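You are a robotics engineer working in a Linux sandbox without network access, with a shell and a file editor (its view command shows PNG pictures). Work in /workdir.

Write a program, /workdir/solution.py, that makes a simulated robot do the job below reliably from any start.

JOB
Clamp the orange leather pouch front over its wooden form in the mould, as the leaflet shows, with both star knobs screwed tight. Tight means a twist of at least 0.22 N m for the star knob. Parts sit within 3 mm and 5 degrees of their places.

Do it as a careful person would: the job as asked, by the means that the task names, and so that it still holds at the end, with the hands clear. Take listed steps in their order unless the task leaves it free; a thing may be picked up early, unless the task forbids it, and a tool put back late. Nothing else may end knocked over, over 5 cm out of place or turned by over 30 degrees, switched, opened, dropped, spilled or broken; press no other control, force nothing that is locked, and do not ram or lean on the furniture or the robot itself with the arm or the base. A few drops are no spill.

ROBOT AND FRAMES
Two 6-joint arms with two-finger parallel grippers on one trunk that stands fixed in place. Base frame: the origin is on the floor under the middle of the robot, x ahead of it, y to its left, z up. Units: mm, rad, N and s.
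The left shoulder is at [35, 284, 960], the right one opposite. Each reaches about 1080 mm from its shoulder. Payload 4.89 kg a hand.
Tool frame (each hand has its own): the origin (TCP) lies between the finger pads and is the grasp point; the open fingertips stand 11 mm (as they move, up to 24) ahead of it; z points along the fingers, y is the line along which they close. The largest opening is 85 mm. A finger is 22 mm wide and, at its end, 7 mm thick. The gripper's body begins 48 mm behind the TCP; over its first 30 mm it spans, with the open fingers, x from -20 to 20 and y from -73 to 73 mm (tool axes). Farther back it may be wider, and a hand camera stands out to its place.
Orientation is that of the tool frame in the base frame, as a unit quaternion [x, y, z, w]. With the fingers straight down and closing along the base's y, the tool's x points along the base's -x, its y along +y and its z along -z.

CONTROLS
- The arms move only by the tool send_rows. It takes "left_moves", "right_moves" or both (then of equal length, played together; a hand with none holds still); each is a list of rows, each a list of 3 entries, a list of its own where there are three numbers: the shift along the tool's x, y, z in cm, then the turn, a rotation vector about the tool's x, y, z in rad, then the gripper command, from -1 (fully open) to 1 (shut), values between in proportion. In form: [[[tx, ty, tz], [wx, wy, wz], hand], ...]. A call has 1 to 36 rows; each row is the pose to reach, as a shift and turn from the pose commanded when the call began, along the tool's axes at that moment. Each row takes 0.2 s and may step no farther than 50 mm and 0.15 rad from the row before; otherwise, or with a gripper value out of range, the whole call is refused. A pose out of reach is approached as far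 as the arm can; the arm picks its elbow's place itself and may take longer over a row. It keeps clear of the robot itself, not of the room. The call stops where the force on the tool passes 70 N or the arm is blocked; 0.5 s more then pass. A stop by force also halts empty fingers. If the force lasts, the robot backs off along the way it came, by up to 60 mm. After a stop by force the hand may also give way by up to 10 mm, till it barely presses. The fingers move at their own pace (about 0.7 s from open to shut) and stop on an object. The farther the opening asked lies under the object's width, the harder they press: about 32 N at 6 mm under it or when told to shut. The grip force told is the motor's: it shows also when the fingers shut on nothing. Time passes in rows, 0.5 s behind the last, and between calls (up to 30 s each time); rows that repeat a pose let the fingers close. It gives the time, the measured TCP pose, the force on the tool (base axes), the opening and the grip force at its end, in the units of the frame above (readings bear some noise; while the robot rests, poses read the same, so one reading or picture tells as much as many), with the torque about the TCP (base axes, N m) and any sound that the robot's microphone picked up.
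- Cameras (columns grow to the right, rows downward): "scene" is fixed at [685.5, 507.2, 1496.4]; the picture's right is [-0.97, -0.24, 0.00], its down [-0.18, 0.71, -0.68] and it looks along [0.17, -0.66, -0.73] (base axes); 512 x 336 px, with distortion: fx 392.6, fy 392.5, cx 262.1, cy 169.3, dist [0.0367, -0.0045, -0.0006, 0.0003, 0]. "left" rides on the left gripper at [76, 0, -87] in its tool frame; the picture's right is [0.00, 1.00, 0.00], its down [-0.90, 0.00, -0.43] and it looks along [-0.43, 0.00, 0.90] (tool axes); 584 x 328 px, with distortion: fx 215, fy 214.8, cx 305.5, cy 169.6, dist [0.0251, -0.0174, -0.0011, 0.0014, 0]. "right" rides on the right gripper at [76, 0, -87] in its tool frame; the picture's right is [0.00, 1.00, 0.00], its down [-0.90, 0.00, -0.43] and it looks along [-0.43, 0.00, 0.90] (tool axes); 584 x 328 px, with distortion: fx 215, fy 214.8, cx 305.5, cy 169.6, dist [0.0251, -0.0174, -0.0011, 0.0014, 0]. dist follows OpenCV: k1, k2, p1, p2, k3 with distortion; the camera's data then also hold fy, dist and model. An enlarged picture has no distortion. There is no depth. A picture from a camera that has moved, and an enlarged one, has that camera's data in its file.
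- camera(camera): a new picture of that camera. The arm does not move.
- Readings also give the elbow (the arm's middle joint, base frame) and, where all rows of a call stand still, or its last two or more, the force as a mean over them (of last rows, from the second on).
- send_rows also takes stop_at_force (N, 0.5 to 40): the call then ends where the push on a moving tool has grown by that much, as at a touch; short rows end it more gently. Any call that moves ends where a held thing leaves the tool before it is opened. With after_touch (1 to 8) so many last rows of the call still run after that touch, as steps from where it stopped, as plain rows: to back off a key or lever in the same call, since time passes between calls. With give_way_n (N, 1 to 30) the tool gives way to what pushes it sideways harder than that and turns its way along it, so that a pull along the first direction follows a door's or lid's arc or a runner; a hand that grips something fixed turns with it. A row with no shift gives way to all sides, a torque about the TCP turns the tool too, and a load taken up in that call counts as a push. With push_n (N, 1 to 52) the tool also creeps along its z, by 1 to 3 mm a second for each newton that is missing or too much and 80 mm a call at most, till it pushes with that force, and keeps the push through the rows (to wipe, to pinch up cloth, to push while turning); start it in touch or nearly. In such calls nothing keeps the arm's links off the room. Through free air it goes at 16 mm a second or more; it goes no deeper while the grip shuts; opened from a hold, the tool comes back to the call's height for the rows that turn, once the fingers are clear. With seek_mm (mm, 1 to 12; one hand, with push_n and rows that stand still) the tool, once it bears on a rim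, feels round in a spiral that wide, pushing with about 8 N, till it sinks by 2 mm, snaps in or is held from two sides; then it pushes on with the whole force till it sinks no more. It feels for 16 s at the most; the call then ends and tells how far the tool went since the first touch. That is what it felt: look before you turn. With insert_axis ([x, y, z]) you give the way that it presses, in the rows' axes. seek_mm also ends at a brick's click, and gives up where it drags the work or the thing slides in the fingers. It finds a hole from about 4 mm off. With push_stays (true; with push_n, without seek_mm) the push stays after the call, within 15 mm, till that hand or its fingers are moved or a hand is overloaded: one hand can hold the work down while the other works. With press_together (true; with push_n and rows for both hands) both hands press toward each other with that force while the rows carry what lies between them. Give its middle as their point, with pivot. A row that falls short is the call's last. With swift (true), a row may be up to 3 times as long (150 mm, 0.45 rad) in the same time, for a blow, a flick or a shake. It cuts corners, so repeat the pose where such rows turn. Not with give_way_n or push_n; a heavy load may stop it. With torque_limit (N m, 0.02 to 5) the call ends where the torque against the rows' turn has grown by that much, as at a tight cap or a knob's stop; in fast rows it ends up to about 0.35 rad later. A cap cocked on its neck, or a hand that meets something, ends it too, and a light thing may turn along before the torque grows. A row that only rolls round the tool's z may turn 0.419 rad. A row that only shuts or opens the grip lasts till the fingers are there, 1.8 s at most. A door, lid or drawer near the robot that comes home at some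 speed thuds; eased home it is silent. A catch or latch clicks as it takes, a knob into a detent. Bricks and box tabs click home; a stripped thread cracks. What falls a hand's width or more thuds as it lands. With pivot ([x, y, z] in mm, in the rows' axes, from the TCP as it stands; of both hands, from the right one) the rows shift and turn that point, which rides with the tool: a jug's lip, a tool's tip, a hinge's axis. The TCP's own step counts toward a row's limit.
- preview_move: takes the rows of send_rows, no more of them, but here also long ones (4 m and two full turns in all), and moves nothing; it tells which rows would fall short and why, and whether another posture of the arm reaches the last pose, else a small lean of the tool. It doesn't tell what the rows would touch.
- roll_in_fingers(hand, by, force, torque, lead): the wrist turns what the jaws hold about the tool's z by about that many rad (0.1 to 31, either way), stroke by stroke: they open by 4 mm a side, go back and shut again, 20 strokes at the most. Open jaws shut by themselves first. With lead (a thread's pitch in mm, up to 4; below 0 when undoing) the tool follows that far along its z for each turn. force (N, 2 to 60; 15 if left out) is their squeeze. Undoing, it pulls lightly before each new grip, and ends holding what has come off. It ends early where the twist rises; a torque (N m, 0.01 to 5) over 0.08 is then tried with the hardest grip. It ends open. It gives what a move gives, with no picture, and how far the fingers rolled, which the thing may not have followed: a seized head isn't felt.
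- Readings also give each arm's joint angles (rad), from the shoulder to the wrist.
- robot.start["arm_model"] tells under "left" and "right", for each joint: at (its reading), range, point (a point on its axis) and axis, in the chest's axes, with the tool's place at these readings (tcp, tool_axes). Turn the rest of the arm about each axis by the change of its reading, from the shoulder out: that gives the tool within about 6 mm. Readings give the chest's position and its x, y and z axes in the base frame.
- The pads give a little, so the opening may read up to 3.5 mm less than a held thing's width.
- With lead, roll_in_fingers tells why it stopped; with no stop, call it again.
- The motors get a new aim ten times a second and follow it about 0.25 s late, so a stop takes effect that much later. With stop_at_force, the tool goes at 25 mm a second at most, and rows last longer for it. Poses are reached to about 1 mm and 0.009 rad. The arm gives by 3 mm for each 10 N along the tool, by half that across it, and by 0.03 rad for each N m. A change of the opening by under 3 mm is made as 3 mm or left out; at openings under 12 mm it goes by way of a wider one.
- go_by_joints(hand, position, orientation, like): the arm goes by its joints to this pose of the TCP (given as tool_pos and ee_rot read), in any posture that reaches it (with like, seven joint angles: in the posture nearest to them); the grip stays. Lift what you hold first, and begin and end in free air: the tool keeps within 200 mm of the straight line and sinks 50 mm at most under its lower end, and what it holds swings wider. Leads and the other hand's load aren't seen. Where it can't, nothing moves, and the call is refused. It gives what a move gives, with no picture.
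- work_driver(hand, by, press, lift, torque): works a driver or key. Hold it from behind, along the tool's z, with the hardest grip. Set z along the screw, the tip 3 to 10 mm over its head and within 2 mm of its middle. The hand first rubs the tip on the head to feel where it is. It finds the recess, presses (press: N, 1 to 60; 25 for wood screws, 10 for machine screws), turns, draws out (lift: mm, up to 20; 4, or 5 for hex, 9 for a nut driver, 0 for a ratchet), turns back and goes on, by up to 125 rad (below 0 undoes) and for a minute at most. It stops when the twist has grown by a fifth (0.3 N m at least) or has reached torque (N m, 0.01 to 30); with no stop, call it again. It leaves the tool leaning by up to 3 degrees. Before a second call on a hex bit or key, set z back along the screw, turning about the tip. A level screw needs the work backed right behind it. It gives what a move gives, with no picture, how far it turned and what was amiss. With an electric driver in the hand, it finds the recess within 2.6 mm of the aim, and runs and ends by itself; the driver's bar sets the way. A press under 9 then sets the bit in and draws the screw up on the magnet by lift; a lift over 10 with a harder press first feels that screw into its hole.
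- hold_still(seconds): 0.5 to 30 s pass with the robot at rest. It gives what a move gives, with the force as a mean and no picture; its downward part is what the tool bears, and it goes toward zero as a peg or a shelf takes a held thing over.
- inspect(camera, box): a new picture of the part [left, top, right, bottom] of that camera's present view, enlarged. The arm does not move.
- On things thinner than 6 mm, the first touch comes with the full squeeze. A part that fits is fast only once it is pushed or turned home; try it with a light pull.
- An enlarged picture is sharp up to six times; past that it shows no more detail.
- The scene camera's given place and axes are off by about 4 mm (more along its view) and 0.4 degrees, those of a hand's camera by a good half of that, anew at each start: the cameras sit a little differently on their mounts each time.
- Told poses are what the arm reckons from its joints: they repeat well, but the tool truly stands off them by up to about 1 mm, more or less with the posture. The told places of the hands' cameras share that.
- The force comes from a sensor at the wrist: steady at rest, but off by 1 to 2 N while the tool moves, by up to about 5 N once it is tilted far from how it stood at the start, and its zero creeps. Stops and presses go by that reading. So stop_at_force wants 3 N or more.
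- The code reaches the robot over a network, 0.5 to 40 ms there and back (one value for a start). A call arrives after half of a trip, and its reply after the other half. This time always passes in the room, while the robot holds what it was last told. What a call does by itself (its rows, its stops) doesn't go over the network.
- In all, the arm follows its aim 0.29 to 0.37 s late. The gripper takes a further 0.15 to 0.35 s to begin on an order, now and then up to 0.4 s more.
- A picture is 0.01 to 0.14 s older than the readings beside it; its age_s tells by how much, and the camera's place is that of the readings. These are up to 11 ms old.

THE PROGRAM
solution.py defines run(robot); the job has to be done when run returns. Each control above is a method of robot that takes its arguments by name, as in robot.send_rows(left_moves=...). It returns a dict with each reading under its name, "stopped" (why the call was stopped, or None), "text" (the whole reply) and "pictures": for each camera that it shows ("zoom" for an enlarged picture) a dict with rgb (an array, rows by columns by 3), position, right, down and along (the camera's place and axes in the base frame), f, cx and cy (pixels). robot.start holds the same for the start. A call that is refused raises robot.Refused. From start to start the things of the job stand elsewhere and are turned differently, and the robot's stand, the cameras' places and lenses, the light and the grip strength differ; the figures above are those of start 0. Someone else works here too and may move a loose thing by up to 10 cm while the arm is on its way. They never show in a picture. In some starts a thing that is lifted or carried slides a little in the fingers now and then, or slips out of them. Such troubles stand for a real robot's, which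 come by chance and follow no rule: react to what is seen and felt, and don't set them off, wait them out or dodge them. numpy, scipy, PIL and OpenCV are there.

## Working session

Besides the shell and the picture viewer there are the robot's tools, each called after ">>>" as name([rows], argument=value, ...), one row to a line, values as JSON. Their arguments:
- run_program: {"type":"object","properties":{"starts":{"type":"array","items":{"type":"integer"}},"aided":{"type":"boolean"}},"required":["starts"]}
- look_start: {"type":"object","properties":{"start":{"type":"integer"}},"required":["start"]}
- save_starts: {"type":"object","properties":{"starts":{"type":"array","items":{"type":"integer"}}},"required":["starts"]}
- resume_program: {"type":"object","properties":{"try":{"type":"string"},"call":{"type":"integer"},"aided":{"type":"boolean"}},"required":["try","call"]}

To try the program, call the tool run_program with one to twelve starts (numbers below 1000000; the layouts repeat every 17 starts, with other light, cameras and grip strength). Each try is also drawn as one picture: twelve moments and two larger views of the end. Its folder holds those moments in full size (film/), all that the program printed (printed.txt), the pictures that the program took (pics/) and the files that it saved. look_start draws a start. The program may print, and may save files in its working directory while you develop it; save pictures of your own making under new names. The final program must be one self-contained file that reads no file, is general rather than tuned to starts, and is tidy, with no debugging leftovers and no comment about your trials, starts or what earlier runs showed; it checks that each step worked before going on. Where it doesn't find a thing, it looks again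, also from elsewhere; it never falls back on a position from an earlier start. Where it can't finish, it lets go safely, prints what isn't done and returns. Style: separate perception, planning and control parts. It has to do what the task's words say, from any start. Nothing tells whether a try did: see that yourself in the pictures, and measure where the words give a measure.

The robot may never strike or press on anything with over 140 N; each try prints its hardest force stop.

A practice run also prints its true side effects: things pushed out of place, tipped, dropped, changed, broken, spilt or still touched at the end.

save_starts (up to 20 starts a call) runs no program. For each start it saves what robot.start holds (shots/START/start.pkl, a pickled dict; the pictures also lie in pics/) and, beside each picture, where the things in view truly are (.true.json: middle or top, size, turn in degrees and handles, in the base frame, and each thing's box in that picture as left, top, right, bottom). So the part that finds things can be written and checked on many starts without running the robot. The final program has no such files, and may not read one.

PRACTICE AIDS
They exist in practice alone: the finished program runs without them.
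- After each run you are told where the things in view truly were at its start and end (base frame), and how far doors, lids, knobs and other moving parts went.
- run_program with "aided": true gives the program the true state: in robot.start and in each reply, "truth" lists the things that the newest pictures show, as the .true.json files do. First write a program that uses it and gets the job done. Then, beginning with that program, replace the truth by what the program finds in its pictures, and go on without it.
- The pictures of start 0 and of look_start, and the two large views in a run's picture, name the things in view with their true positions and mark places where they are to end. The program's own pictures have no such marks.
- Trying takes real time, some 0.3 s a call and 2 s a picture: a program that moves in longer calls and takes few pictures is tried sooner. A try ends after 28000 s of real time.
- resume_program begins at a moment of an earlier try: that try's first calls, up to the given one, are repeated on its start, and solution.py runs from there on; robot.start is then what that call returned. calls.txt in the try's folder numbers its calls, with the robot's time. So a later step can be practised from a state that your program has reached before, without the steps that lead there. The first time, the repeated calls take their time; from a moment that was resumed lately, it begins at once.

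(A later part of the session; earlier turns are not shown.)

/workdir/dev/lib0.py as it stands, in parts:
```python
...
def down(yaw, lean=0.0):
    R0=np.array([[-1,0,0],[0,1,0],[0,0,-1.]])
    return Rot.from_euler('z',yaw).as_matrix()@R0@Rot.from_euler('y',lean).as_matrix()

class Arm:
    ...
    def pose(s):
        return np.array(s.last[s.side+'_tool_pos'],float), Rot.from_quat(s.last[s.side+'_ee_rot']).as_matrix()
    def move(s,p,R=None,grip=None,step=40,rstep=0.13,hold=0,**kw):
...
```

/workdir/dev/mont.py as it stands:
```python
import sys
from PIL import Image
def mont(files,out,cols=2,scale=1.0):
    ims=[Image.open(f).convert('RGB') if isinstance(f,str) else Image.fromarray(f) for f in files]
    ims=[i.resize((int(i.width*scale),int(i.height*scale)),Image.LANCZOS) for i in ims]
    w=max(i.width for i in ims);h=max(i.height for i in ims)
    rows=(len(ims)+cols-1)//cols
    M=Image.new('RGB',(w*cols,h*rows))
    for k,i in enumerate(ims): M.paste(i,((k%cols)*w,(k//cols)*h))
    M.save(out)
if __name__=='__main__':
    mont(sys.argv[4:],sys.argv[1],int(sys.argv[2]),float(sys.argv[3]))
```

View /tmp/a.png

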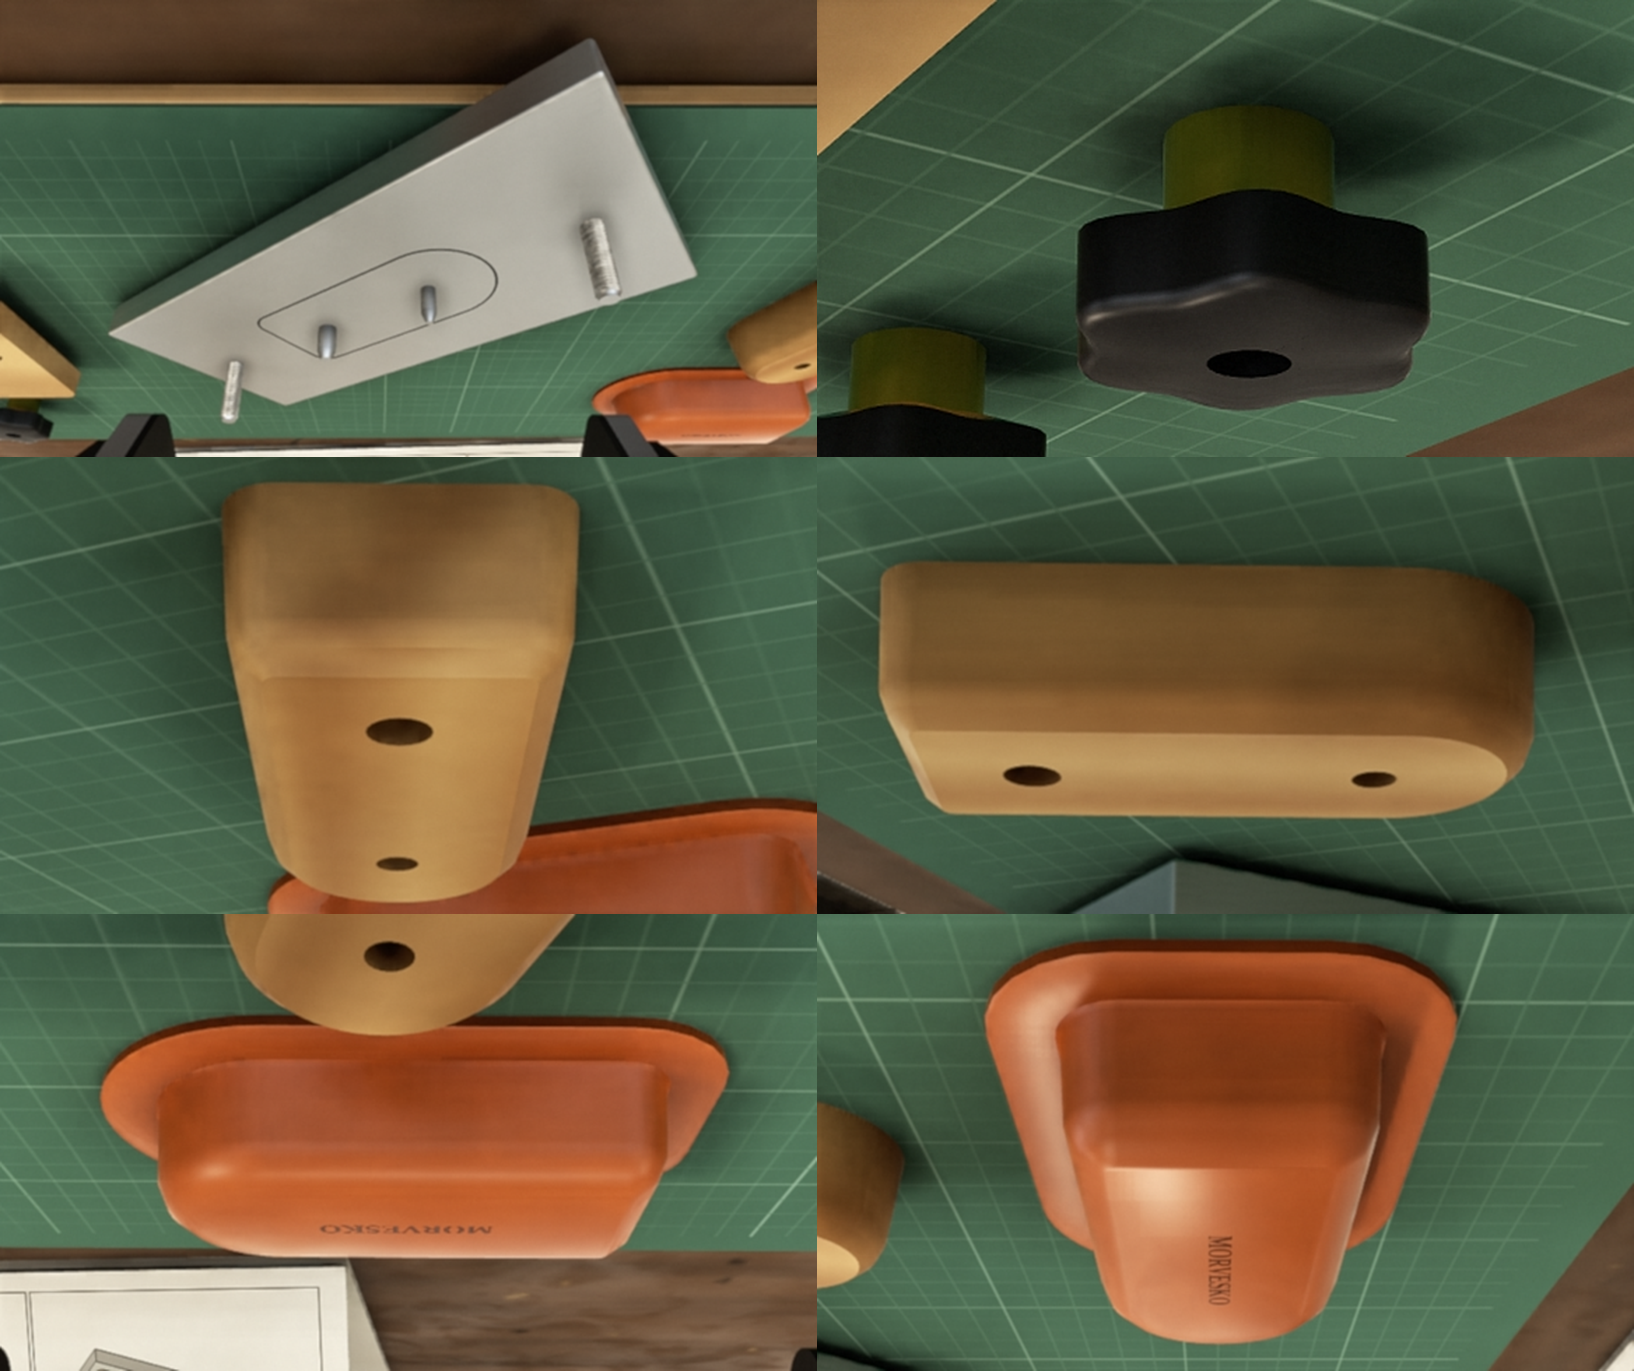

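```bash
cd /workdir; cat > dev/geo.py <<'EOF'
import numpy as np, cv2, pickle, sys
from scipy.spatial.transform import Rotation as Rot
from scipy.optimize import least_squares
sys.path.insert(0,'dev')
from mont import mont

def plan(L,W,rb,rf,cx=0,n=(10,8,5)):
    pts=[];nr=[]
    cs=[(L/2-rf,W/2-rf,rf),(-L/2+rb,W/2-rb,rb),(-L/2+rb,-W/2+rb,rb),(L/2-rf,-W/2+rf,rf)]
    for k in range(4):
        x,y,r=cs[k]; x2,y2,r2=cs[(k+1)%4]
        for a in (np.arange(n[1])+.5)/n[1]*np.pi/2+k*np.pi/2:
            nn=np.array([np.cos(a),np.sin(a)]); pts.append([x,y]+r*nn); nr.append(nn)
        a=(k+1)*np.pi/2; nn=np.array([np.cos(a),np.sin(a)]); m=n[0]*3 if k%2==0 else n[0]
        for t in (np.arange(m)+.5)/m:
            pts.append((1-t)*(np.array([x,y])+r*nn)+t*(np.array([x2,y2])+r2*nn)); nr.append(nn)
    return np.array(pts)+[cx,0],np.array(nr)
def circ(x,y,d,n=32,hole=True):
    a=np.arange(n)*2*np.pi/n; nn=np.stack([np.cos(a),np.sin(a)],1)
    return [x,y]+d/2*nn,(-nn if hole else nn)
def contour(wall,cam):
    (q,n),prof=wall[0],np.array(wall[1],float)
    s=(((q-cam[:2])*n).sum(1)[:,None]+prof[None,:,0])/(cam[2]-prof[None,:,1])
    k=s.argmax(1)
    return np.c_[q+n*prof[k,:1],prof[k,1]],np.c_[-n[:,1],n[:,0],0*n[:,0]]
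class V:
    def __init__(s,z):
        s.img=z['rgb'].astype(np.float32); s.R=np.array([z['right'],z['down'],z['along']]); 
        u,_,vt=np.linalg.svd(s.R); s.R=u@vt
        s.p=np.array(z['position']); s.f=z['f']; s.c=np.array([z['cx'],z['cy']]); s.side=z['side']
    def cam(s,m):
        return s.p+s.R.T@m[:3], Rot.from_rotvec(m[3:6]).as_matrix()@s.R
    def proj(s,P,m):
        p,R=s.cam(m); X=(P-p)@R.T
        return s.c+(m[7] if len(m)>7 else 0)+s.f*(1+(m[6] if len(m)>6 else 0))*X[:,:2]/X[:,2:]
def toworld(P,pose):
    return P@Rot.from_euler('z',pose[3]).as_matrix().T+pose[:3]
def project(v,walls,pose,m):
    p,_=v.cam(m); Rz=Rot.from_euler('z',pose[3]).as_matrix(); cl=Rz.T@(p-pose[:3])
    out=[]
    for w in walls:
        P,T=contour(w,cl); uv=v.proj(toworld(P,pose),m); t=v.proj(toworld(P+.1*T,pose),m)-uv
        t/=np.linalg.norm(t,axis=1,keepdims=True); out.append((uv,np.c_[t[:,1],-t[:,0]]))
    return out
def search(v,uv,n,rng,kind):
    s=np.arange(-rng-2,rng+2.01,.25); t=np.c_[-n[:,1],n[:,0]]
    prof=0
    for o in (-1,0,1):
        xy=(uv+o*t)[:,None]+s[None,:,None]*n[:,None]
        prof=prof+cv2.remap(v.img,xy[...,0].astype(np.float32),xy[...,1].astype(np.float32),cv2.INTER_CUBIC,borderMode=cv2.BORDER_REPLICATE)/3
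    if kind=='line':
        g=prof.mean(2); sc=(g[:,:-16]+g[:,16:])/2-g[:,8:-8]
    else:
        sc=np.linalg.norm(prof[:,12:-4]-prof[:,4:-12],axis=2)
    s=s[8:-8]
    k=(sc*np.exp(-.5*(s/rng)**2)).argmax(1); i=np.arange(len(k))
    for _ in range(6):
        k=np.clip(k,1,len(s)-2); k=k+(sc[i,k+1]>sc[i,k])-1*((sc[i,k-1]>sc[i,k])&(sc[i,k+1]<=sc[i,k]))
    k=np.clip(k,1,len(s)-2)
    a,b,c=sc[i,k-1],sc[i,k],sc[i,k+1]
    d=s[k]+.25*np.clip((a-c)/(2*(a-2*b+c)-1e-9),-1,1)
    h,w=v.img.shape[:2]
    ok=(b>10)&(uv[:,0]>3)&(uv[:,0]<w-4)&(uv[:,1]>3)&(uv[:,1]<h-4)
    return uv+d[:,None]*n,ok
def shoulder(z,r,off=0,n=9): return [(off-r+r*np.cos(a),z-r+r*np.sin(a)) for a in np.linspace(0,np.pi/2,n)]
def star(r0,a,n=96):
    t=np.arange(n)*2*np.pi/n; r=r0+a*np.cos(6*t); dr=-6*a*np.sin(6*t)
    e=np.c_[np.cos(t),np.sin(t)]; e2=np.c_[-np.sin(t),np.cos(t)]; nn=r[:,None]*e-dr[:,None]*e2
    return r[:,None]*e,nn/np.linalg.norm(nn,axis=1,keepdims=True)
MODELS={
 'mould base':(dict(L=220,W=110,h=15,oL=102,oW=48,orb=9,ox=0,sx=85,sh=47),lambda g:[
    (plan(g['L'],g['W'],.5,.5),[(0,g['h'])],'step'),(plan(g['oL'],g['oW'],g['orb'],g['oW']/2,g['ox']),[(0,g['h'])],'line'),(plan(g['L'],g['W'],.5,.5),[(0,0),(0,g['h'])],'step')]),
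 'pouch form':(dict(L=100,W=46,rb=8,r=5,x1=25,d1=6.6,x2=-25,d2=8.6),lambda g:[
    (plan(g['L'],g['W'],g['rb'],g['W']/2),[(0,0)]+shoulder(24,g['r']),'step'),(circ(g['x1'],0,g['d1']),[(0,24)],'step'),(circ(g['x2'],0,g['d2']),[(0,24)],'step')]),
 'moulded pouch front':(dict(L=132,W=78,rb=24,t=2.5,o=12,r=8),lambda g:[
    (plan(g['L'],g['W'],g['rb'],g['W']/2),[(0,g['t'])]+shoulder(28,g['r'],-g['o']),'step')]),
 'clamp frame':(dict(L=210,W=100,r=7,wL=112,wW=58,wr=13,wx=0,x=85,d=9),lambda g:[
    (plan(g['L'],g['W'],g['r'],g['r']),[(0,10),(0,22)],'step'),((lambda a:(a[0],-a[1]))(plan(g['wL'],g['wW'],g['wr'],g['wW']/2,g['wx'])),[(0,10),(0,22)],'step'),(circ(g['x'],0,g['d']),[(0,22)],'step'),(circ(-g['x'],0,g['d']),[(0,22)],'step')]),
 'star knob':(dict(r0=18,a=2,z0=12,r=1.5,d=8),lambda g:[(star(g['r0'],g['a']),[(0,g['z0'])]+shoulder(25,g['r']),'step'),(circ(0,0,g['d']),[(0,25)],'step')]),
}
def bundle(o,names,init,m0,fixed=(),free_m=range(8),perview=0.0):
    views={n:[V(z) for z in o[n]] for n in names}
    keys=[(n,k) for n in names for k in MODELS[n][0] if (n,k) not in fixed and k not in ('sx','sh')]
    nv=sum(len(v) for v in views.values())
    x=np.r_[m0,np.concatenate([init[n] for n in names]),[MODELS[n][0][k] for n,k in keys],np.zeros(nv*3 if perview else 0)]
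    def unpack(x):
        m=x[:8]; poses={n:x[8+4*i:12+4*i] for i,n in enumerate(names)}
        g={n:dict(MODELS[n][0]) for n in names}
        for (n,k),val in zip(keys,x[8+4*len(names):]): g[n][k]=val
        return m,poses,g
    def allproj(x):
        m,poses,g=unpack(x); res=[]; j=0
        for n in names:
            walls=MODELS[n][1](g[n])
            for v in views[n]:
                ps=poses[n]+(np.r_[x[len(x)-nv*3:].reshape(-1,3)[j],0] if perview else 0); j+=1
                res+=[(n,v,w[2],a,b) for w,(a,b) in zip(walls,project(v,walls,ps,m))]
        return res
    sig=np.array([3,3,3,.005,.005,.005,.01,1.]); 
    for i in range(8):
        if i not in free_m: sig[i]=1e-6
    for rng in (12,8,5,3,2,2):
        meas=[search(v,uv,nn,rng,kind)+(nn,) for n,v,kind,uv,nn in allproj(x)]
        def fun(x):
            r=[((p[3]-m[0])*m[2]).sum(1)[m[1]] for p,m in zip(allproj(x),meas)]
            return np.concatenate(r)
        def full(x):
            r=fun(x); c=max(rng/5,.4)
            r=np.sign(r)*c*np.sqrt(np.log1p((r/c)**2))
            return np.r_[r,(x[:8]-m0)/sig*.5,(x[len(x)-nv*3:]/perview*2 if perview else [])]
        x=least_squares(full,x,x_scale='jac',max_nfev=12).x
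    m,poses,g=unpack(x)
    print('mount',np.round(m,4),'median px',np.median(abs(fun(x))))
    for n in names: print(n,np.round(poses[n][:3],2),np.round(np.degrees(poses[n][3]),2),{k:round(float(v),2) for k,v in g[n].items()})
    if perview: print(np.round(x[len(x)-nv*3:].reshape(-1,3),2).tolist())
    ims={}
    for n,v,kind,uv,nn in allproj(x):
        im=ims.setdefault(id(v),cv2.resize(v.img.astype(np.uint8),None,fx=2,fy=2,interpolation=cv2.INTER_CUBIC))
        for u in uv: cv2.circle(im,tuple(int(a) for a in np.round((u*2+.5)*16)),20,(0,255,255),-1,cv2.LINE_AA,4)
    return list(ims.values()),m,poses
if __name__=='__main__':
    o=pickle.load(open('dev/geo4.pkl','rb'))
    init={'mould base':[670,-24,752,np.radians(127)],'pouch form':[693,187,752,np.radians(-22)],'moulded pouch front':[806,179,752,-np.pi/2],'clamp frame':[703,-290,752,-np.pi/2],'star knob':[809,-251,752,-np.pi/2]}
    a,m,ps=bundle(o,['mould base','pouch form','moulded pouch front'],init,np.zeros(8),fixed=[('mould base','L')])
    b,m2,ps2=bundle(o,['clamp frame','star knob'],init,np.zeros(8),fixed=[('clamp frame','L')])
    pickle.dump((m,ps,m2,ps2),open('dev/geo4fit.pkl','wb'))
    mont([a[1],a[4],a[6],a[10],a[12],a[15],b[1],b[6]],'/tmp/a.png',2,0.7)
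EOF
time python3 dev/geo.py
```

```text
mount [ 8.9470e-01 -1.1698e+00  3.6768e+00 -5.0000e-04 -1.2000e-03  1.7000e-03
  1.3000e-03 -9.1240e-01] median px 0.20422360099188308
mould base [669.33 -23.28 756.11] 126.87 {'L': 220.0, 'W': 109.98, 'h': 13.57, 'oL': 101.97, 'oW': 47.66, 'orb': 7.99, 'ox': -0.06, 'sx': 85.0, 'sh': 47.0}
pouch form [692.66 187.73 752.53] -22.19 {'L': 100.31, 'W': 45.89, 'rb': 6.79, 'r': 12.13, 'x1': 24.04, 'd1': 6.63, 'x2': -28.1, 'd2': 8.64}
moulded pouch front [805.67 179.98 754.02] -90.36 {'L': 132.45, 'W': 78.5, 'rb': 23.51, 't': 0.71, 'o': 9.85, 'r': 19.36}
mount [-1.6815  1.0601  1.9643 -0.0022  0.0092 -0.004   0.0025 -0.7841] median px 0.22131026447621627
clamp frame [ 703.32 -290.35  751.27] -90.36 {'L': 210.0, 'W': 100.02, 'r': 6.39, 'wL': 117.12, 'wW': 56.18, 'wr': 18.7, 'wx': -1.38, 'x': 87.95, 'd': 9.38}
star knob [ 808.51 -250.95  751.25] -90.29 {'r0': 17.78, 'a': -1.17, 'z0': 13.9, 'r': 2.31, 'd': 8.3}
real	0m30.080s
user	0m42.486s
sys	0m0.288s
```

View /tmp/a.png

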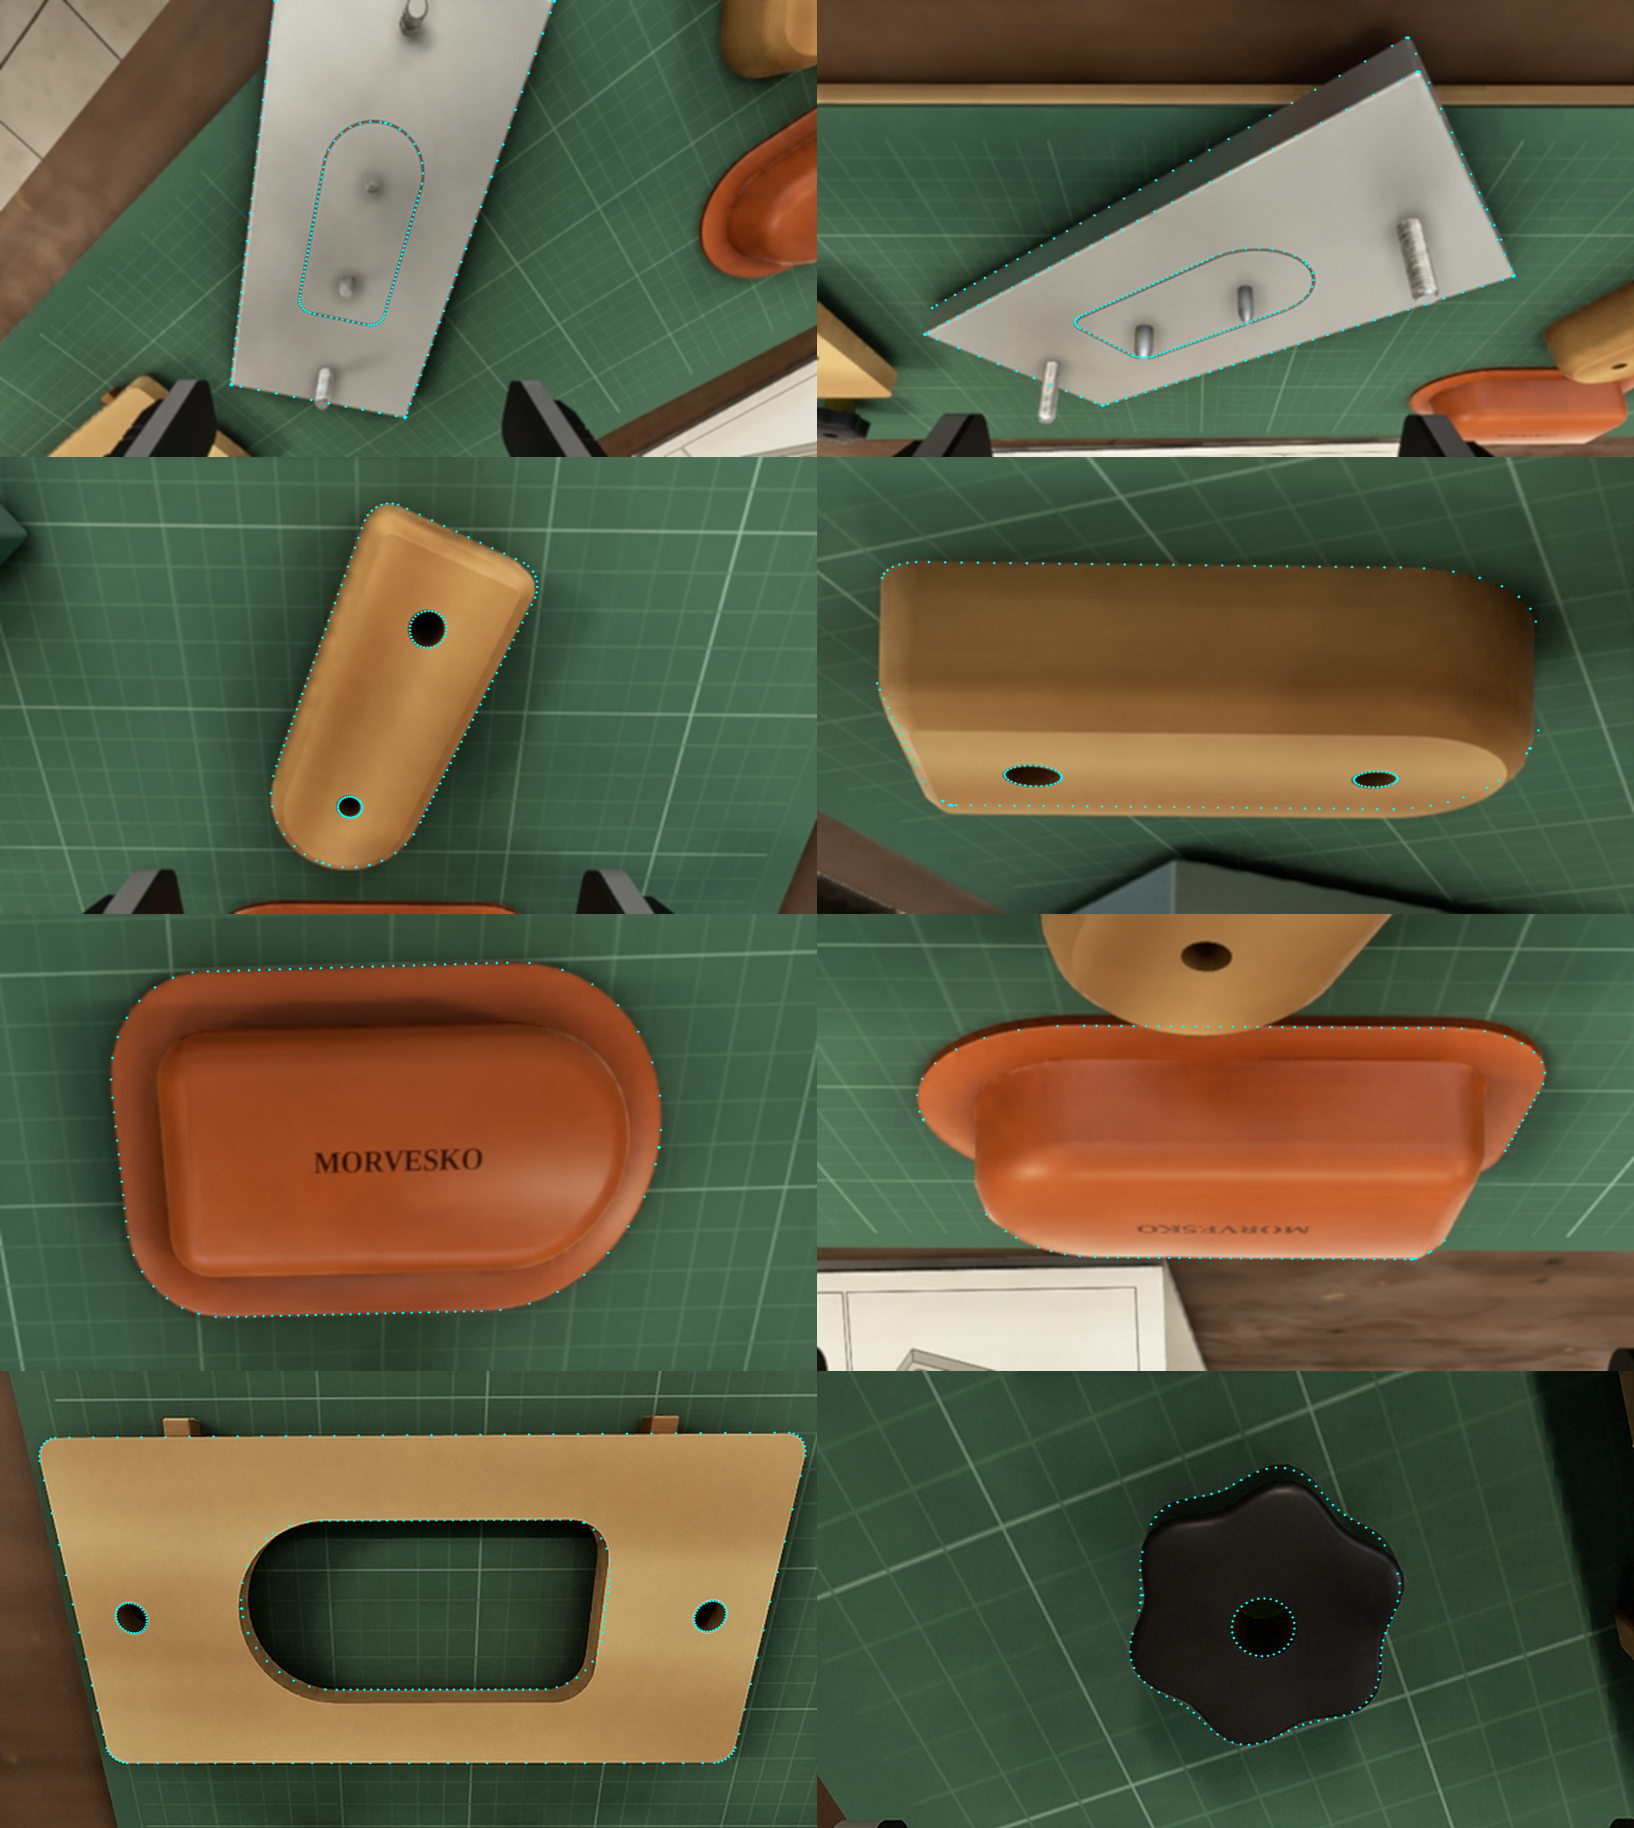

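```bash
cd /workdir; cat > dev/geo2.py <<'EOF'
import sys; sys.path.insert(0,'dev')
from geo import *
MODELS['mould base']=(dict(L=220,W=110,h=16,oL=102,oW=47.7,orb=8,ox=0,sx=85,sh=47),MODELS['mould base'][1])
MODELS['pouch form']=(dict(L=100,W=46,rb=7,o1=-.5,z1=17,o2=-5,x1=24,d1=6.6,x2=-28,d2=8.6),lambda g:[
    (plan(g['L'],g['W'],g['rb'],g['W']/2),[(0,0),(g['o1'],g['z1']),(g['o2'],24)],'step'),(circ(g['x1'],0,g['d1']),[(0,24)],'step'),(circ(g['x2'],0,g['d2']),[(0,24)],'step')])
MODELS['moulded pouch front']=(dict(L=132,W=78,rb=23.5,t=3,o1=-12.5,z1=20,o2=-17,h=28),lambda g:[
    (plan(g['L'],g['W'],g['rb'],g['W']/2),[(0,g['t']),(g['o1'],g['z1']),(g['o2'],g['h'])],'step')])
MODELS['clamp frame']=(dict(L=210,W=100,r=6,wL=113,wW=56,wr=12,wx=0,x=88,d=9.4),lambda g:[
    (plan(g['L'],g['W'],g['r'],g['r']),[(0,22)],'step'),((lambda a:(a[0],-a[1]))(plan(g['wL'],g['wW'],g['wr'],g['wW']/2,g['wx'])),[(0,22)],'step'),(circ(g['x'],0,g['d']),[(0,22)],'step'),(circ(-g['x'],0,g['d']),[(0,22)],'step')])
MODELS['star knob'][0].update(r0=17.8,a=-1.2)
import geo
o=pickle.load(open('dev/geo4.pkl','rb'))
m,ps,m2,ps2=pickle.load(open('dev/geo4fit.pkl','rb'))
ps['mould base'][2]=753.5; ps['moulded pouch front'][2]=752.5
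m[6]=0;m[7]=-.5;m2[6]=0;m2[7]=-.5
a,m,ps=bundle(o,['mould base','pouch form','moulded pouch front'],ps,m,fixed=[('mould base','L')],free_m=range(6),perview=.5)
b,m2,ps2=bundle(o,['clamp frame','star knob'],ps2,m2,fixed=[('clamp frame','L')],free_m=range(6),perview=.5)
pickle.dump((m,ps,m2,ps2),open('dev/geo4fit2.pkl','wb'))
mont([a[9],a[10],a[15],a[16],b[1],b[9]],'/tmp/a.png',2,0.6)
EOF
time python3 dev/geo2.py
```

```text
mount [ 8.5760e-01 -1.2932e+00  4.0129e+00  8.0000e-04 -2.3000e-03  2.2000e-03
 -0.0000e+00 -5.0000e-01] median px 0.12476695894008298
mould base [669.3  -23.26 755.87] 126.91 {'L': 220.0, 'W': 110.06, 'h': 13.52, 'oL': 102.02, 'oW': 47.69, 'orb': 7.97, 'ox': -0.12, 'sx': 85.0, 'sh': 47.0}
pouch form [692.57 187.74 752.59] -22.13 {'L': 100.19, 'W': 46.2, 'rb': 7.24, 'o1': -1.66, 'z1': 18.61, 'o2': -5.92, 'x1': 24.08, 'd1': 6.58, 'x2': -27.98, 'd2': 8.59}
moulded pouch front [ 805.63  180.07 6912.1 ] -90.32 {'L': 132.45, 'W': 78.34, 'rb': 23.45, 't': -6157.36, 'o1': -16.78, 'z1': -6134.47, 'o2': -20.65, 'h': -6131.8}
[[-0.03, 0.03, -0.05], [-0.16, -0.06, 0.02], [0.11, 0.03, -0.19], [-0.03, 0.12, -0.05], [0.1, -0.12, 0.26], [0.09, 0.12, 0.05], [-0.14, -0.33, -0.04], [0.02, 0.02, -0.15], [0.08, -0.1, 0.03], [0.03, 0.23, 0.07], [-0.07, 0.05, 0.06], [0.08, -0.12, -0.18], [-0.08, -0.07, -0.21], [0.04, 0.06, 0.28], [-0.09, -0.06, -0.03], [-0.09, 0.11, -0.09], [0.15, 0.08, 0.23]]
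mount [-2.1470e+00  1.1102e+00  2.4058e+00 -1.7000e-03  6.9000e-03 -5.3000e-03
  0.0000e+00 -5.0000e-01] median px 0.07869292708554322
clamp frame [ 703.32 -290.3   751.25] -90.42 {'L': 210.0, 'W': 100.06, 'r': 6.29, 'wL': 110.14, 'wW': 56.23, 'wr': 12.31, 'wx': -0.05, 'x': 87.96, 'd': 9.4}
star knob [ 808.51 -250.92  751.37] -90.42 {'r0': 17.92, 'a': -1.48, 'z0': 13.96, 'r': 3.17, 'd': 8.61}
[[-0.12, -0.04, 0.03], [0.13, 0.03, -0.14], [-0.1, 0.09, -0.11], [0.16, -0.08, 0.07], [-0.07, 0.01, 0.14], [0.03, -0.02, -0.14], [-0.0, 0.03, 0.04], [-0.08, -0.09, -0.11], [-0.04, 0.03, 0.17], [0.09, 0.05, 0.04]]
real	0m43.599s
user	0m53.335s
sys	0m0.240s
```

View /tmp/a.png

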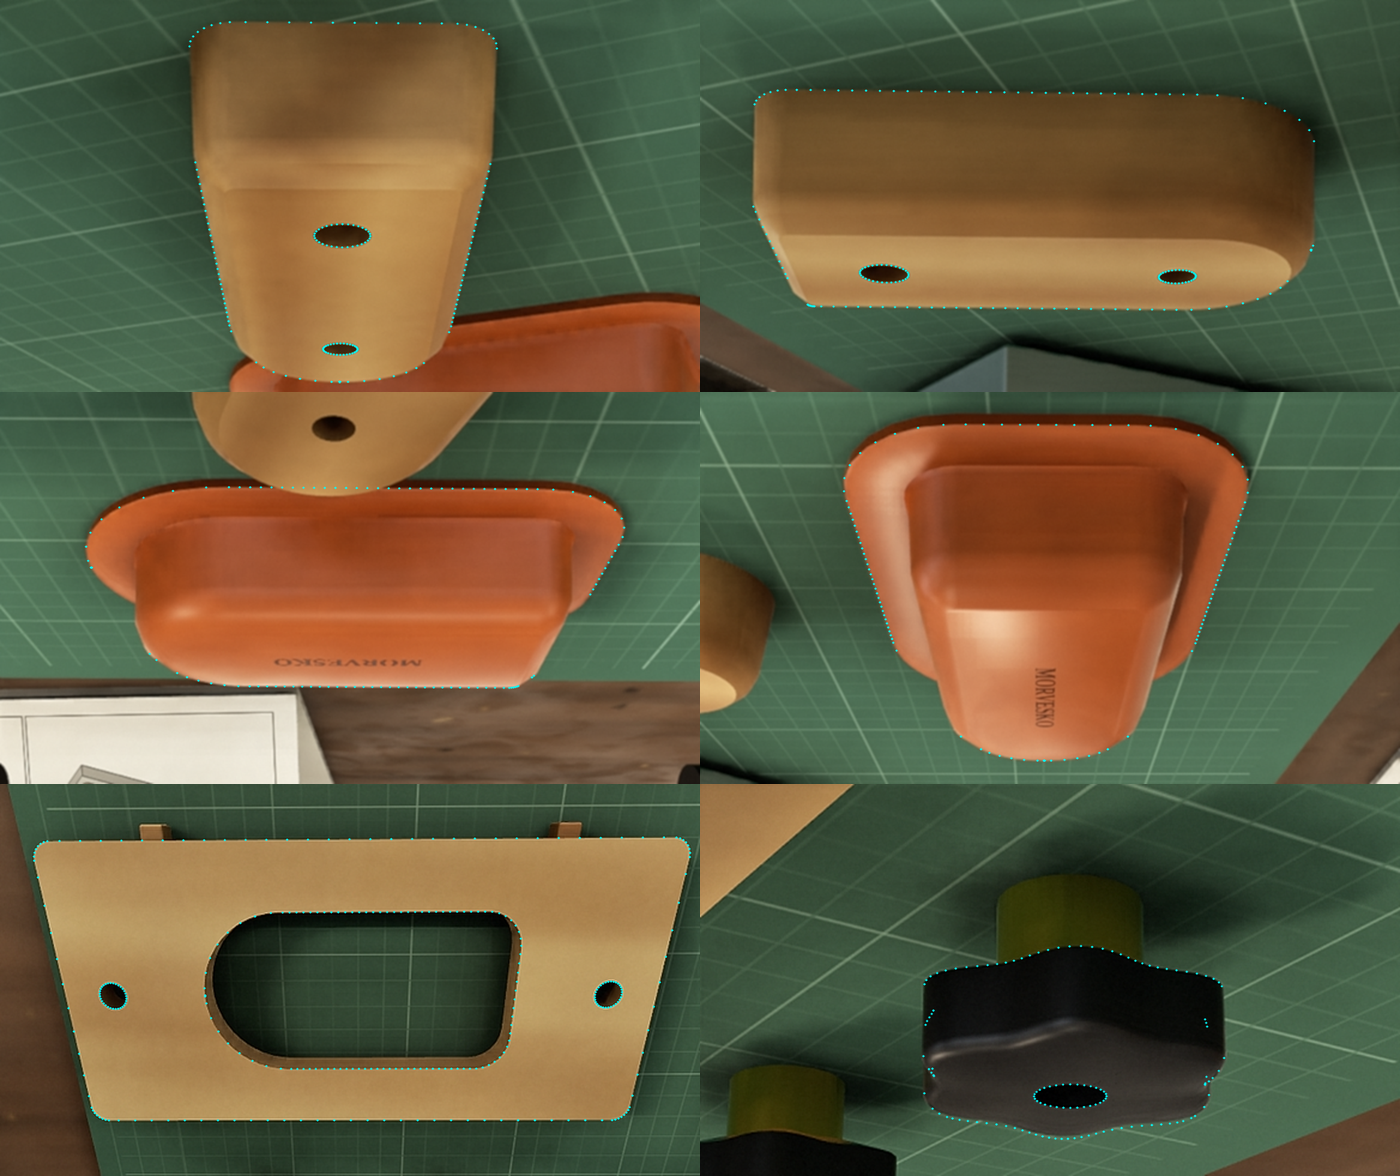

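```bash
cd /workdir; cat >> dev/lib0.py <<'EOF'
def G(gap): return 1-2*gap/85
def tip(g): return 11+math.sqrt(56.8**2-(37.06-(85-g)/2)**2)-43.03
def rep(a,tag):
    r=a.last;s=a.side
    extra=[l for l in r['text'].split('\n') if not l.startswith(('left_','right_','chest','clock')) and 'joints allow' not in l]
    print(tag,r['clock'],r[s+'_tool_pos'],'F',r[s+'_ft_force'],'T',r[s+'_wrist_torque'],'gap',r[s+'_finger_gap'],'gf',r[s+'_grasp_force'],'q6',r[s+'_joint angles'][6],r['stopped'],extra)
def settle(a,p,R):
    a.move(p,R,hold=1)
    for _ in range(3):
        q,Q=a.pose()
        if np.linalg.norm(q-p)<.35 and np.linalg.norm(Rot.from_matrix(Q.T@R).as_rotvec())<.003: break
        a.move(p,R,hold=1)
def grip(a,g):
    a.grip=g; a.last=a.r.send_rows(**{a.side+'_moves':[[[0,0,0],[0,0,0],g]]*2})
def shot(a,out,name,box=None):
    r=a.r.camera(camera=a.side) if box is None else a.r.inspect(camera=a.side,box=box)
    z=list(r['pictures'].values())[0]; z['tool']=a.pose(); z['side']=a.side; z['gap']=a.last[a.side+'_finger_gap']; out[name]=z
EOF
cat dev/lib0.py > solution.py; cat >> solution.py <<'EOF'

def run(robot):
    L=Arm(robot,'left'); Rr=Arm(robot,'right'); out={}
    rad=np.radians
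    B=np.array([669.3,-23.3,752]); by=rad(126.9)
    Rr.move([550,-450,1000],down(0))
    try:
        for name,c,y,w,zt,lift in (('form',[692.6,187.7],rad(-22.13),46,5,60),('pouch',[805.6,180.07],rad(-90.32),52,6,60)):
            R=down(y)
            L.move([*c,850],R,grip=G(w+18)); settle(L,np.array([*c,752+zt+tip(w)]),R); rep(L,name+' at')
            shot(L,out,name+'_open')
            grip(L,1); rep(L,'gripped')
            L.move([*c,752+zt+tip(w)+lift],R,hold=2); rep(L,'lifted'); shot(L,out,name+'_held')
            L.move([*B[:2],752+zt+tip(w)+lift],down((y+by)/2)); R=down(by)
            settle(L,np.array([*B[:2],752+zt+tip(w)+17+28]),R); rep(L,'over'); shot(L,out,name+'_over')
            L.move([*B[:2],752+zt+tip(w)+17-3],R,step=3,stop_at_force=8); rep(L,'down'); shot(L,out,name+'_down')
            grip(L,G(w+14)); rep(L,'open')
            L.move([*B[:2],900],R); shot(L,out,name+'_done'); L.move([*B[:2],900],down(0))
        L.move([550,450,1000],down(0))
        B=np.array([669.8,-24,752])
        c=np.array([703.3,-290.3,0]); y=rad(-90.42); R=down(y)
        off=lambda a:np.array([-np.sin(a),np.cos(a),0])*39
        zt=774-8+tip(22)
        Rr.move(c+off(y)+[0,0,850],R,grip=G(42)); settle(Rr,c+off(y)+[0,0,zt],R); rep(Rr,'frame at'); shot(Rr,out,'frame_open')
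        grip(Rr,1); rep(Rr,'gripped')
        Rr.move(c+off(y)+[0,0,zt+50],R,hold=2); rep(Rr,'lifted'); shot(Rr,out,'frame_held')
        R=down(by); p=B+off(by); p[2]=zt+50
        settle(Rr,p,R); rep(Rr,'over'); shot(Rr,out,'frame_over')
        Rr.move(p-[0,0,32],R,step=2,stop_at_force=5); rep(Rr,'down'); shot(Rr,out,'frame_down')
        Rr.move(Rr.pose()[0]+[0,0,3],R); rep(Rr,'up')
        grip(Rr,G(27)); rep(Rr,'open'); shot(Rr,out,'frame_rel')
        Rr.move(p+[0,0,40],R); shot(Rr,out,'frame_done'); Rr.move(p+[0,0,40],down(0))
        c=np.array([808.5,-250.9,0]); R=down(0); zt=752+12+tip(33)
        Rr.move(c+[0,0,860],R,grip=G(55)); settle(Rr,c+[0,0,zt],R); rep(Rr,'knob at'); shot(Rr,out,'knob_open')
        grip(Rr,1); rep(Rr,'gripped')
        Rr.move(c+[0,0,zt+55],R,hold=2); rep(Rr,'lifted'); shot(Rr,out,'knob_held')
        p=B-88*np.array([np.cos(by),np.sin(by),0]); p[2]=zt+53
        settle(Rr,p,R); rep(Rr,'over'); shot(Rr,out,'knob_over')
        Rr.move(p-[0,0,20],R,step=2,stop_at_force=5); rep(Rr,'down'); shot(Rr,out,'knob_down')
        for i in range(5):
            Rr.last=robot.roll_in_fingers(hand='right',by=31,lead=1.25,torque=0.3); rep(Rr,'roll'); shot(Rr,out,'knob_roll%d'%i)
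            print([ (t['name'],t['centre'],t['yaw'],t['tilt']) for t in robot.camera(camera='scene')['truth'] if t['name'] in ('star knob','mould base')])
            if 'twist' in Rr.last['text']: break
    finally:
        pickle.dump(out,open('out.pkl','wb'))
EOF
```

```text
(no output)
```

>>> run_program(starts=[4], aided=true)

```text
start 4: the program crashed; ended at 79 s after 59 calls; force stops 0; side effects: none; picture: runs/005_start4/film.png
truly, at the start (base frame, mm): mould base middle [670.0, -24.0, 775.0], turned 127.0 degrees; pouch form middle [693.0, 187.0, 764.0], turned -22.0 degrees; moulded pouch front middle [806.0, 179.0, 766.0], turned -90.0 degrees; clamp frame middle [703.0, -290.0, 768.0], turned -90.0 degrees; star knob middle [809.0, -251.0, 764.0], turned -90.0 degrees; star knob middle [808.0, -331.0, 764.0], turned -90.0 degrees; pouch mould board middle [740.0, -40.0, 751.0], turned -90.0 degrees
truly, at the end (base frame, mm): mould base middle [670.0, -24.0, 775.0], turned 127.0 degrees; pouch form middle [670.0, -24.0, 782.0], turned 127.0 degrees; moulded pouch front middle [661.0, -12.0, 797.0], turned 127.0 degrees; clamp frame middle [712.0, -289.0, 768.0], turned -90.0 degrees; star knob middle [809.0, -251.0, 764.0], turned -90.0 degrees; star knob middle [808.0, -331.0, 764.0], turned -90.0 degrees; pouch mould board middle [740.0, -40.0, 751.0], turned -90.0 degrees; pouch mould leaflet middle [1042.0, -45.0, 873.0], turned -86.0 degrees
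.8 gf 0.0 q6 -1.438 None []
gripped 39.9 [805.3, 180.1, 779.8] F [-0.5, 0.3, 3.0] T [0.09, -0.04, 0.0] gap 53.2 gf 32.9 q6 -1.438 None []
lifted 41.4 [805.6, 180.2, 837.8] F [-0.2, -0.1, -0.6] T [0.01, -0.03, 0.0] gap 53.2 gf 32.7 q6 -1.436 None []
over 52.0 [669.5, -23.2, 823.3] F [-0.4, 0.2, 0.0] T [-0.06, -0.06, 0.01] gap 53.2 gf 32.1 q6 2.66 None []
down 53.4 [669.3, -23.2, 820.0] F [0.3, 0.2, -0.4] T [-0.06, 0.05, 0.02] gap 52.8 gf 32.2 q6 2.655 stopped in row 4 (left hand): the force on the tool changed by as much as was asked; the commanded pose now lies on the row's line, as far along as the tool got ["stopped in row 4 (left hand): the force on the tool changed by as much as was asked; the commanded pose now lies on the row's line, as far along as the tool got"]
open 54.8 [669.5, -23.3, 820.3] F [0.3, 0.3, -0.4] T [-0.08, 0.05, 0.0] gap 66.4 gf 0.0 q6 2.663 None []
frame at 70.9 [742.5, -289.7, 790.4] F [0.4, -0.2, 0.5] T [0.03, 0.05, 0.0] gap 41.6 gf 0.0 q6 1.573 None []
gripped 72.5 [742.4, -289.8, 790.4] F [0.3, -0.5, 0.7] T [0.11, 0.08, 0.04] gap 21.6 gf 33.1 q6 1.573 None []
lifted 73.7 [741.6, -291.3, 840.7] F [-0.2, -0.5, 0.2] T [0.07, -0.03, -0.01] gap 0.0 gf 25.3 q6 1.567 stopped in row 4 (right hand): the held thing left the tool; the commanded pose is now the measured one ['stopped in row 4 (right hand): the held thing left the tool; the commanded pose is now the measured one']
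over 79.0 [687.6, -165.2, 840.9] F [0.1, -0.2, 0.0] T [0.04, 0.0, 0.0] gap 0.0 gf 25.2 q6 3.063 None ['right hand out of reach, approached as far as the arm can: row 1 (row 1: joint 6 at its end (1 is at the shoulder); short by 13.0 mm and 0.122 rad)']
Traceback (most recent call last):
  File "solution.py", line 86, in run
    Rr.move(p-[0,0,32],R,step=2,stop_at_force=5); rep(Rr,'down'); shot(Rr,out,'frame_down')
    ~~~~~~~^^^^^^^^^^^^^^^^^^^^^^^^^^^^^^^^^^^^^
  File "solution.py", line 21, in move
    s.last=s.r.send_rows(**{s.side+'_moves':rows},**kw)
           ~~~~~~~~~~~~~^^^^^^^^^^^^^^^^^^^^^^^^^^^^^^^
Refused: the rows must be a list of 1 to 36 entries
```

```bash
cd /workdir; cut -c1-260 runs/005_start4/printed.txt | head -9; cp runs/005_start4/out.pkl dev/exp5.pkl; python3 -c "
import pickle,sys
sys.path.insert(0,'dev')
from mont import mont
o=pickle.load(open('dev/exp5.pkl','rb'))
print(list(o))
mont([o[k]['rgb'] for k in ['form_held','form_over','form_done','pouch_held','pouch_over','pouch_done','frame_open','frame_held','frame_over']],'/tmp/a.png',3,0.9)
"
```

```text
form at 7.9 [692.2, 188.0, 779.0] F [0.2, 0.0, 0.0] T [-0.01, 0.02, 0.0] gap 64.3 gf 0.1 q6 -0.241 None []
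gripped 10.1 [692.0, 188.0, 779.1] F [-0.3, 0.7, -0.1] T [-0.12, -0.04, -0.01] gap 44.8 gf 32.9 q6 -0.241 None []
lifted 11.5 [692.8, 187.7, 839.4] F [-0.3, 0.1, -0.8] T [-0.04, -0.04, -0.02] gap 44.8 gf 32.7 q6 -0.232 None []
over 20.2 [669.7, -23.3, 823.5] F [-0.1, 0.0, -0.5] T [-0.01, -0.03, -0.02] gap 44.8 gf 32.9 q6 2.665 None []
down 23.3 [669.8, -24.6, 797.0] F [0.3, -2.7, 0.9] T [-0.01, -0.06, 0.01] gap 44.8 gf 32.4 q6 2.665 stopped in row 11 (left hand): the force on the tool changed by as much as was asked; the commanded pose now lies on the row's line, as far along as the tool go
open 24.8 [669.1, -23.4, 797.0] F [-0.2, 0.0, 0.1] T [-0.01, -0.06, 0.01] gap 59.6 gf 0.0 q6 2.665 None []
pouch at 37.7 [805.4, 180.3, 779.2] F [-0.2, 0.0, -0.3] T [-0.01, -0.03, -0.01] gap 70.8 gf 0.0 q6 -1.438 None []
gripped 39.9 [805.3, 180.1, 779.8] F [-0.5, 0.3, 3.0] T [0.09, -0.04, 0.0] gap 53.2 gf 32.9 q6 -1.438 None []
lifted 41.4 [805.6, 180.2, 837.8] F [-0.2, -0.1, -0.6] T [0.01, -0.03, 0.0] gap 53.2 gf 32.7 q6 -1.436 None []
['form_open', 'form_held', 'form_over', 'form_down', 'form_done', 'pouch_open', 'pouch_held', 'pouch_over', 'pouch_down', 'pouch_done', 'frame_open', 'frame_held', 'frame_over']
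```

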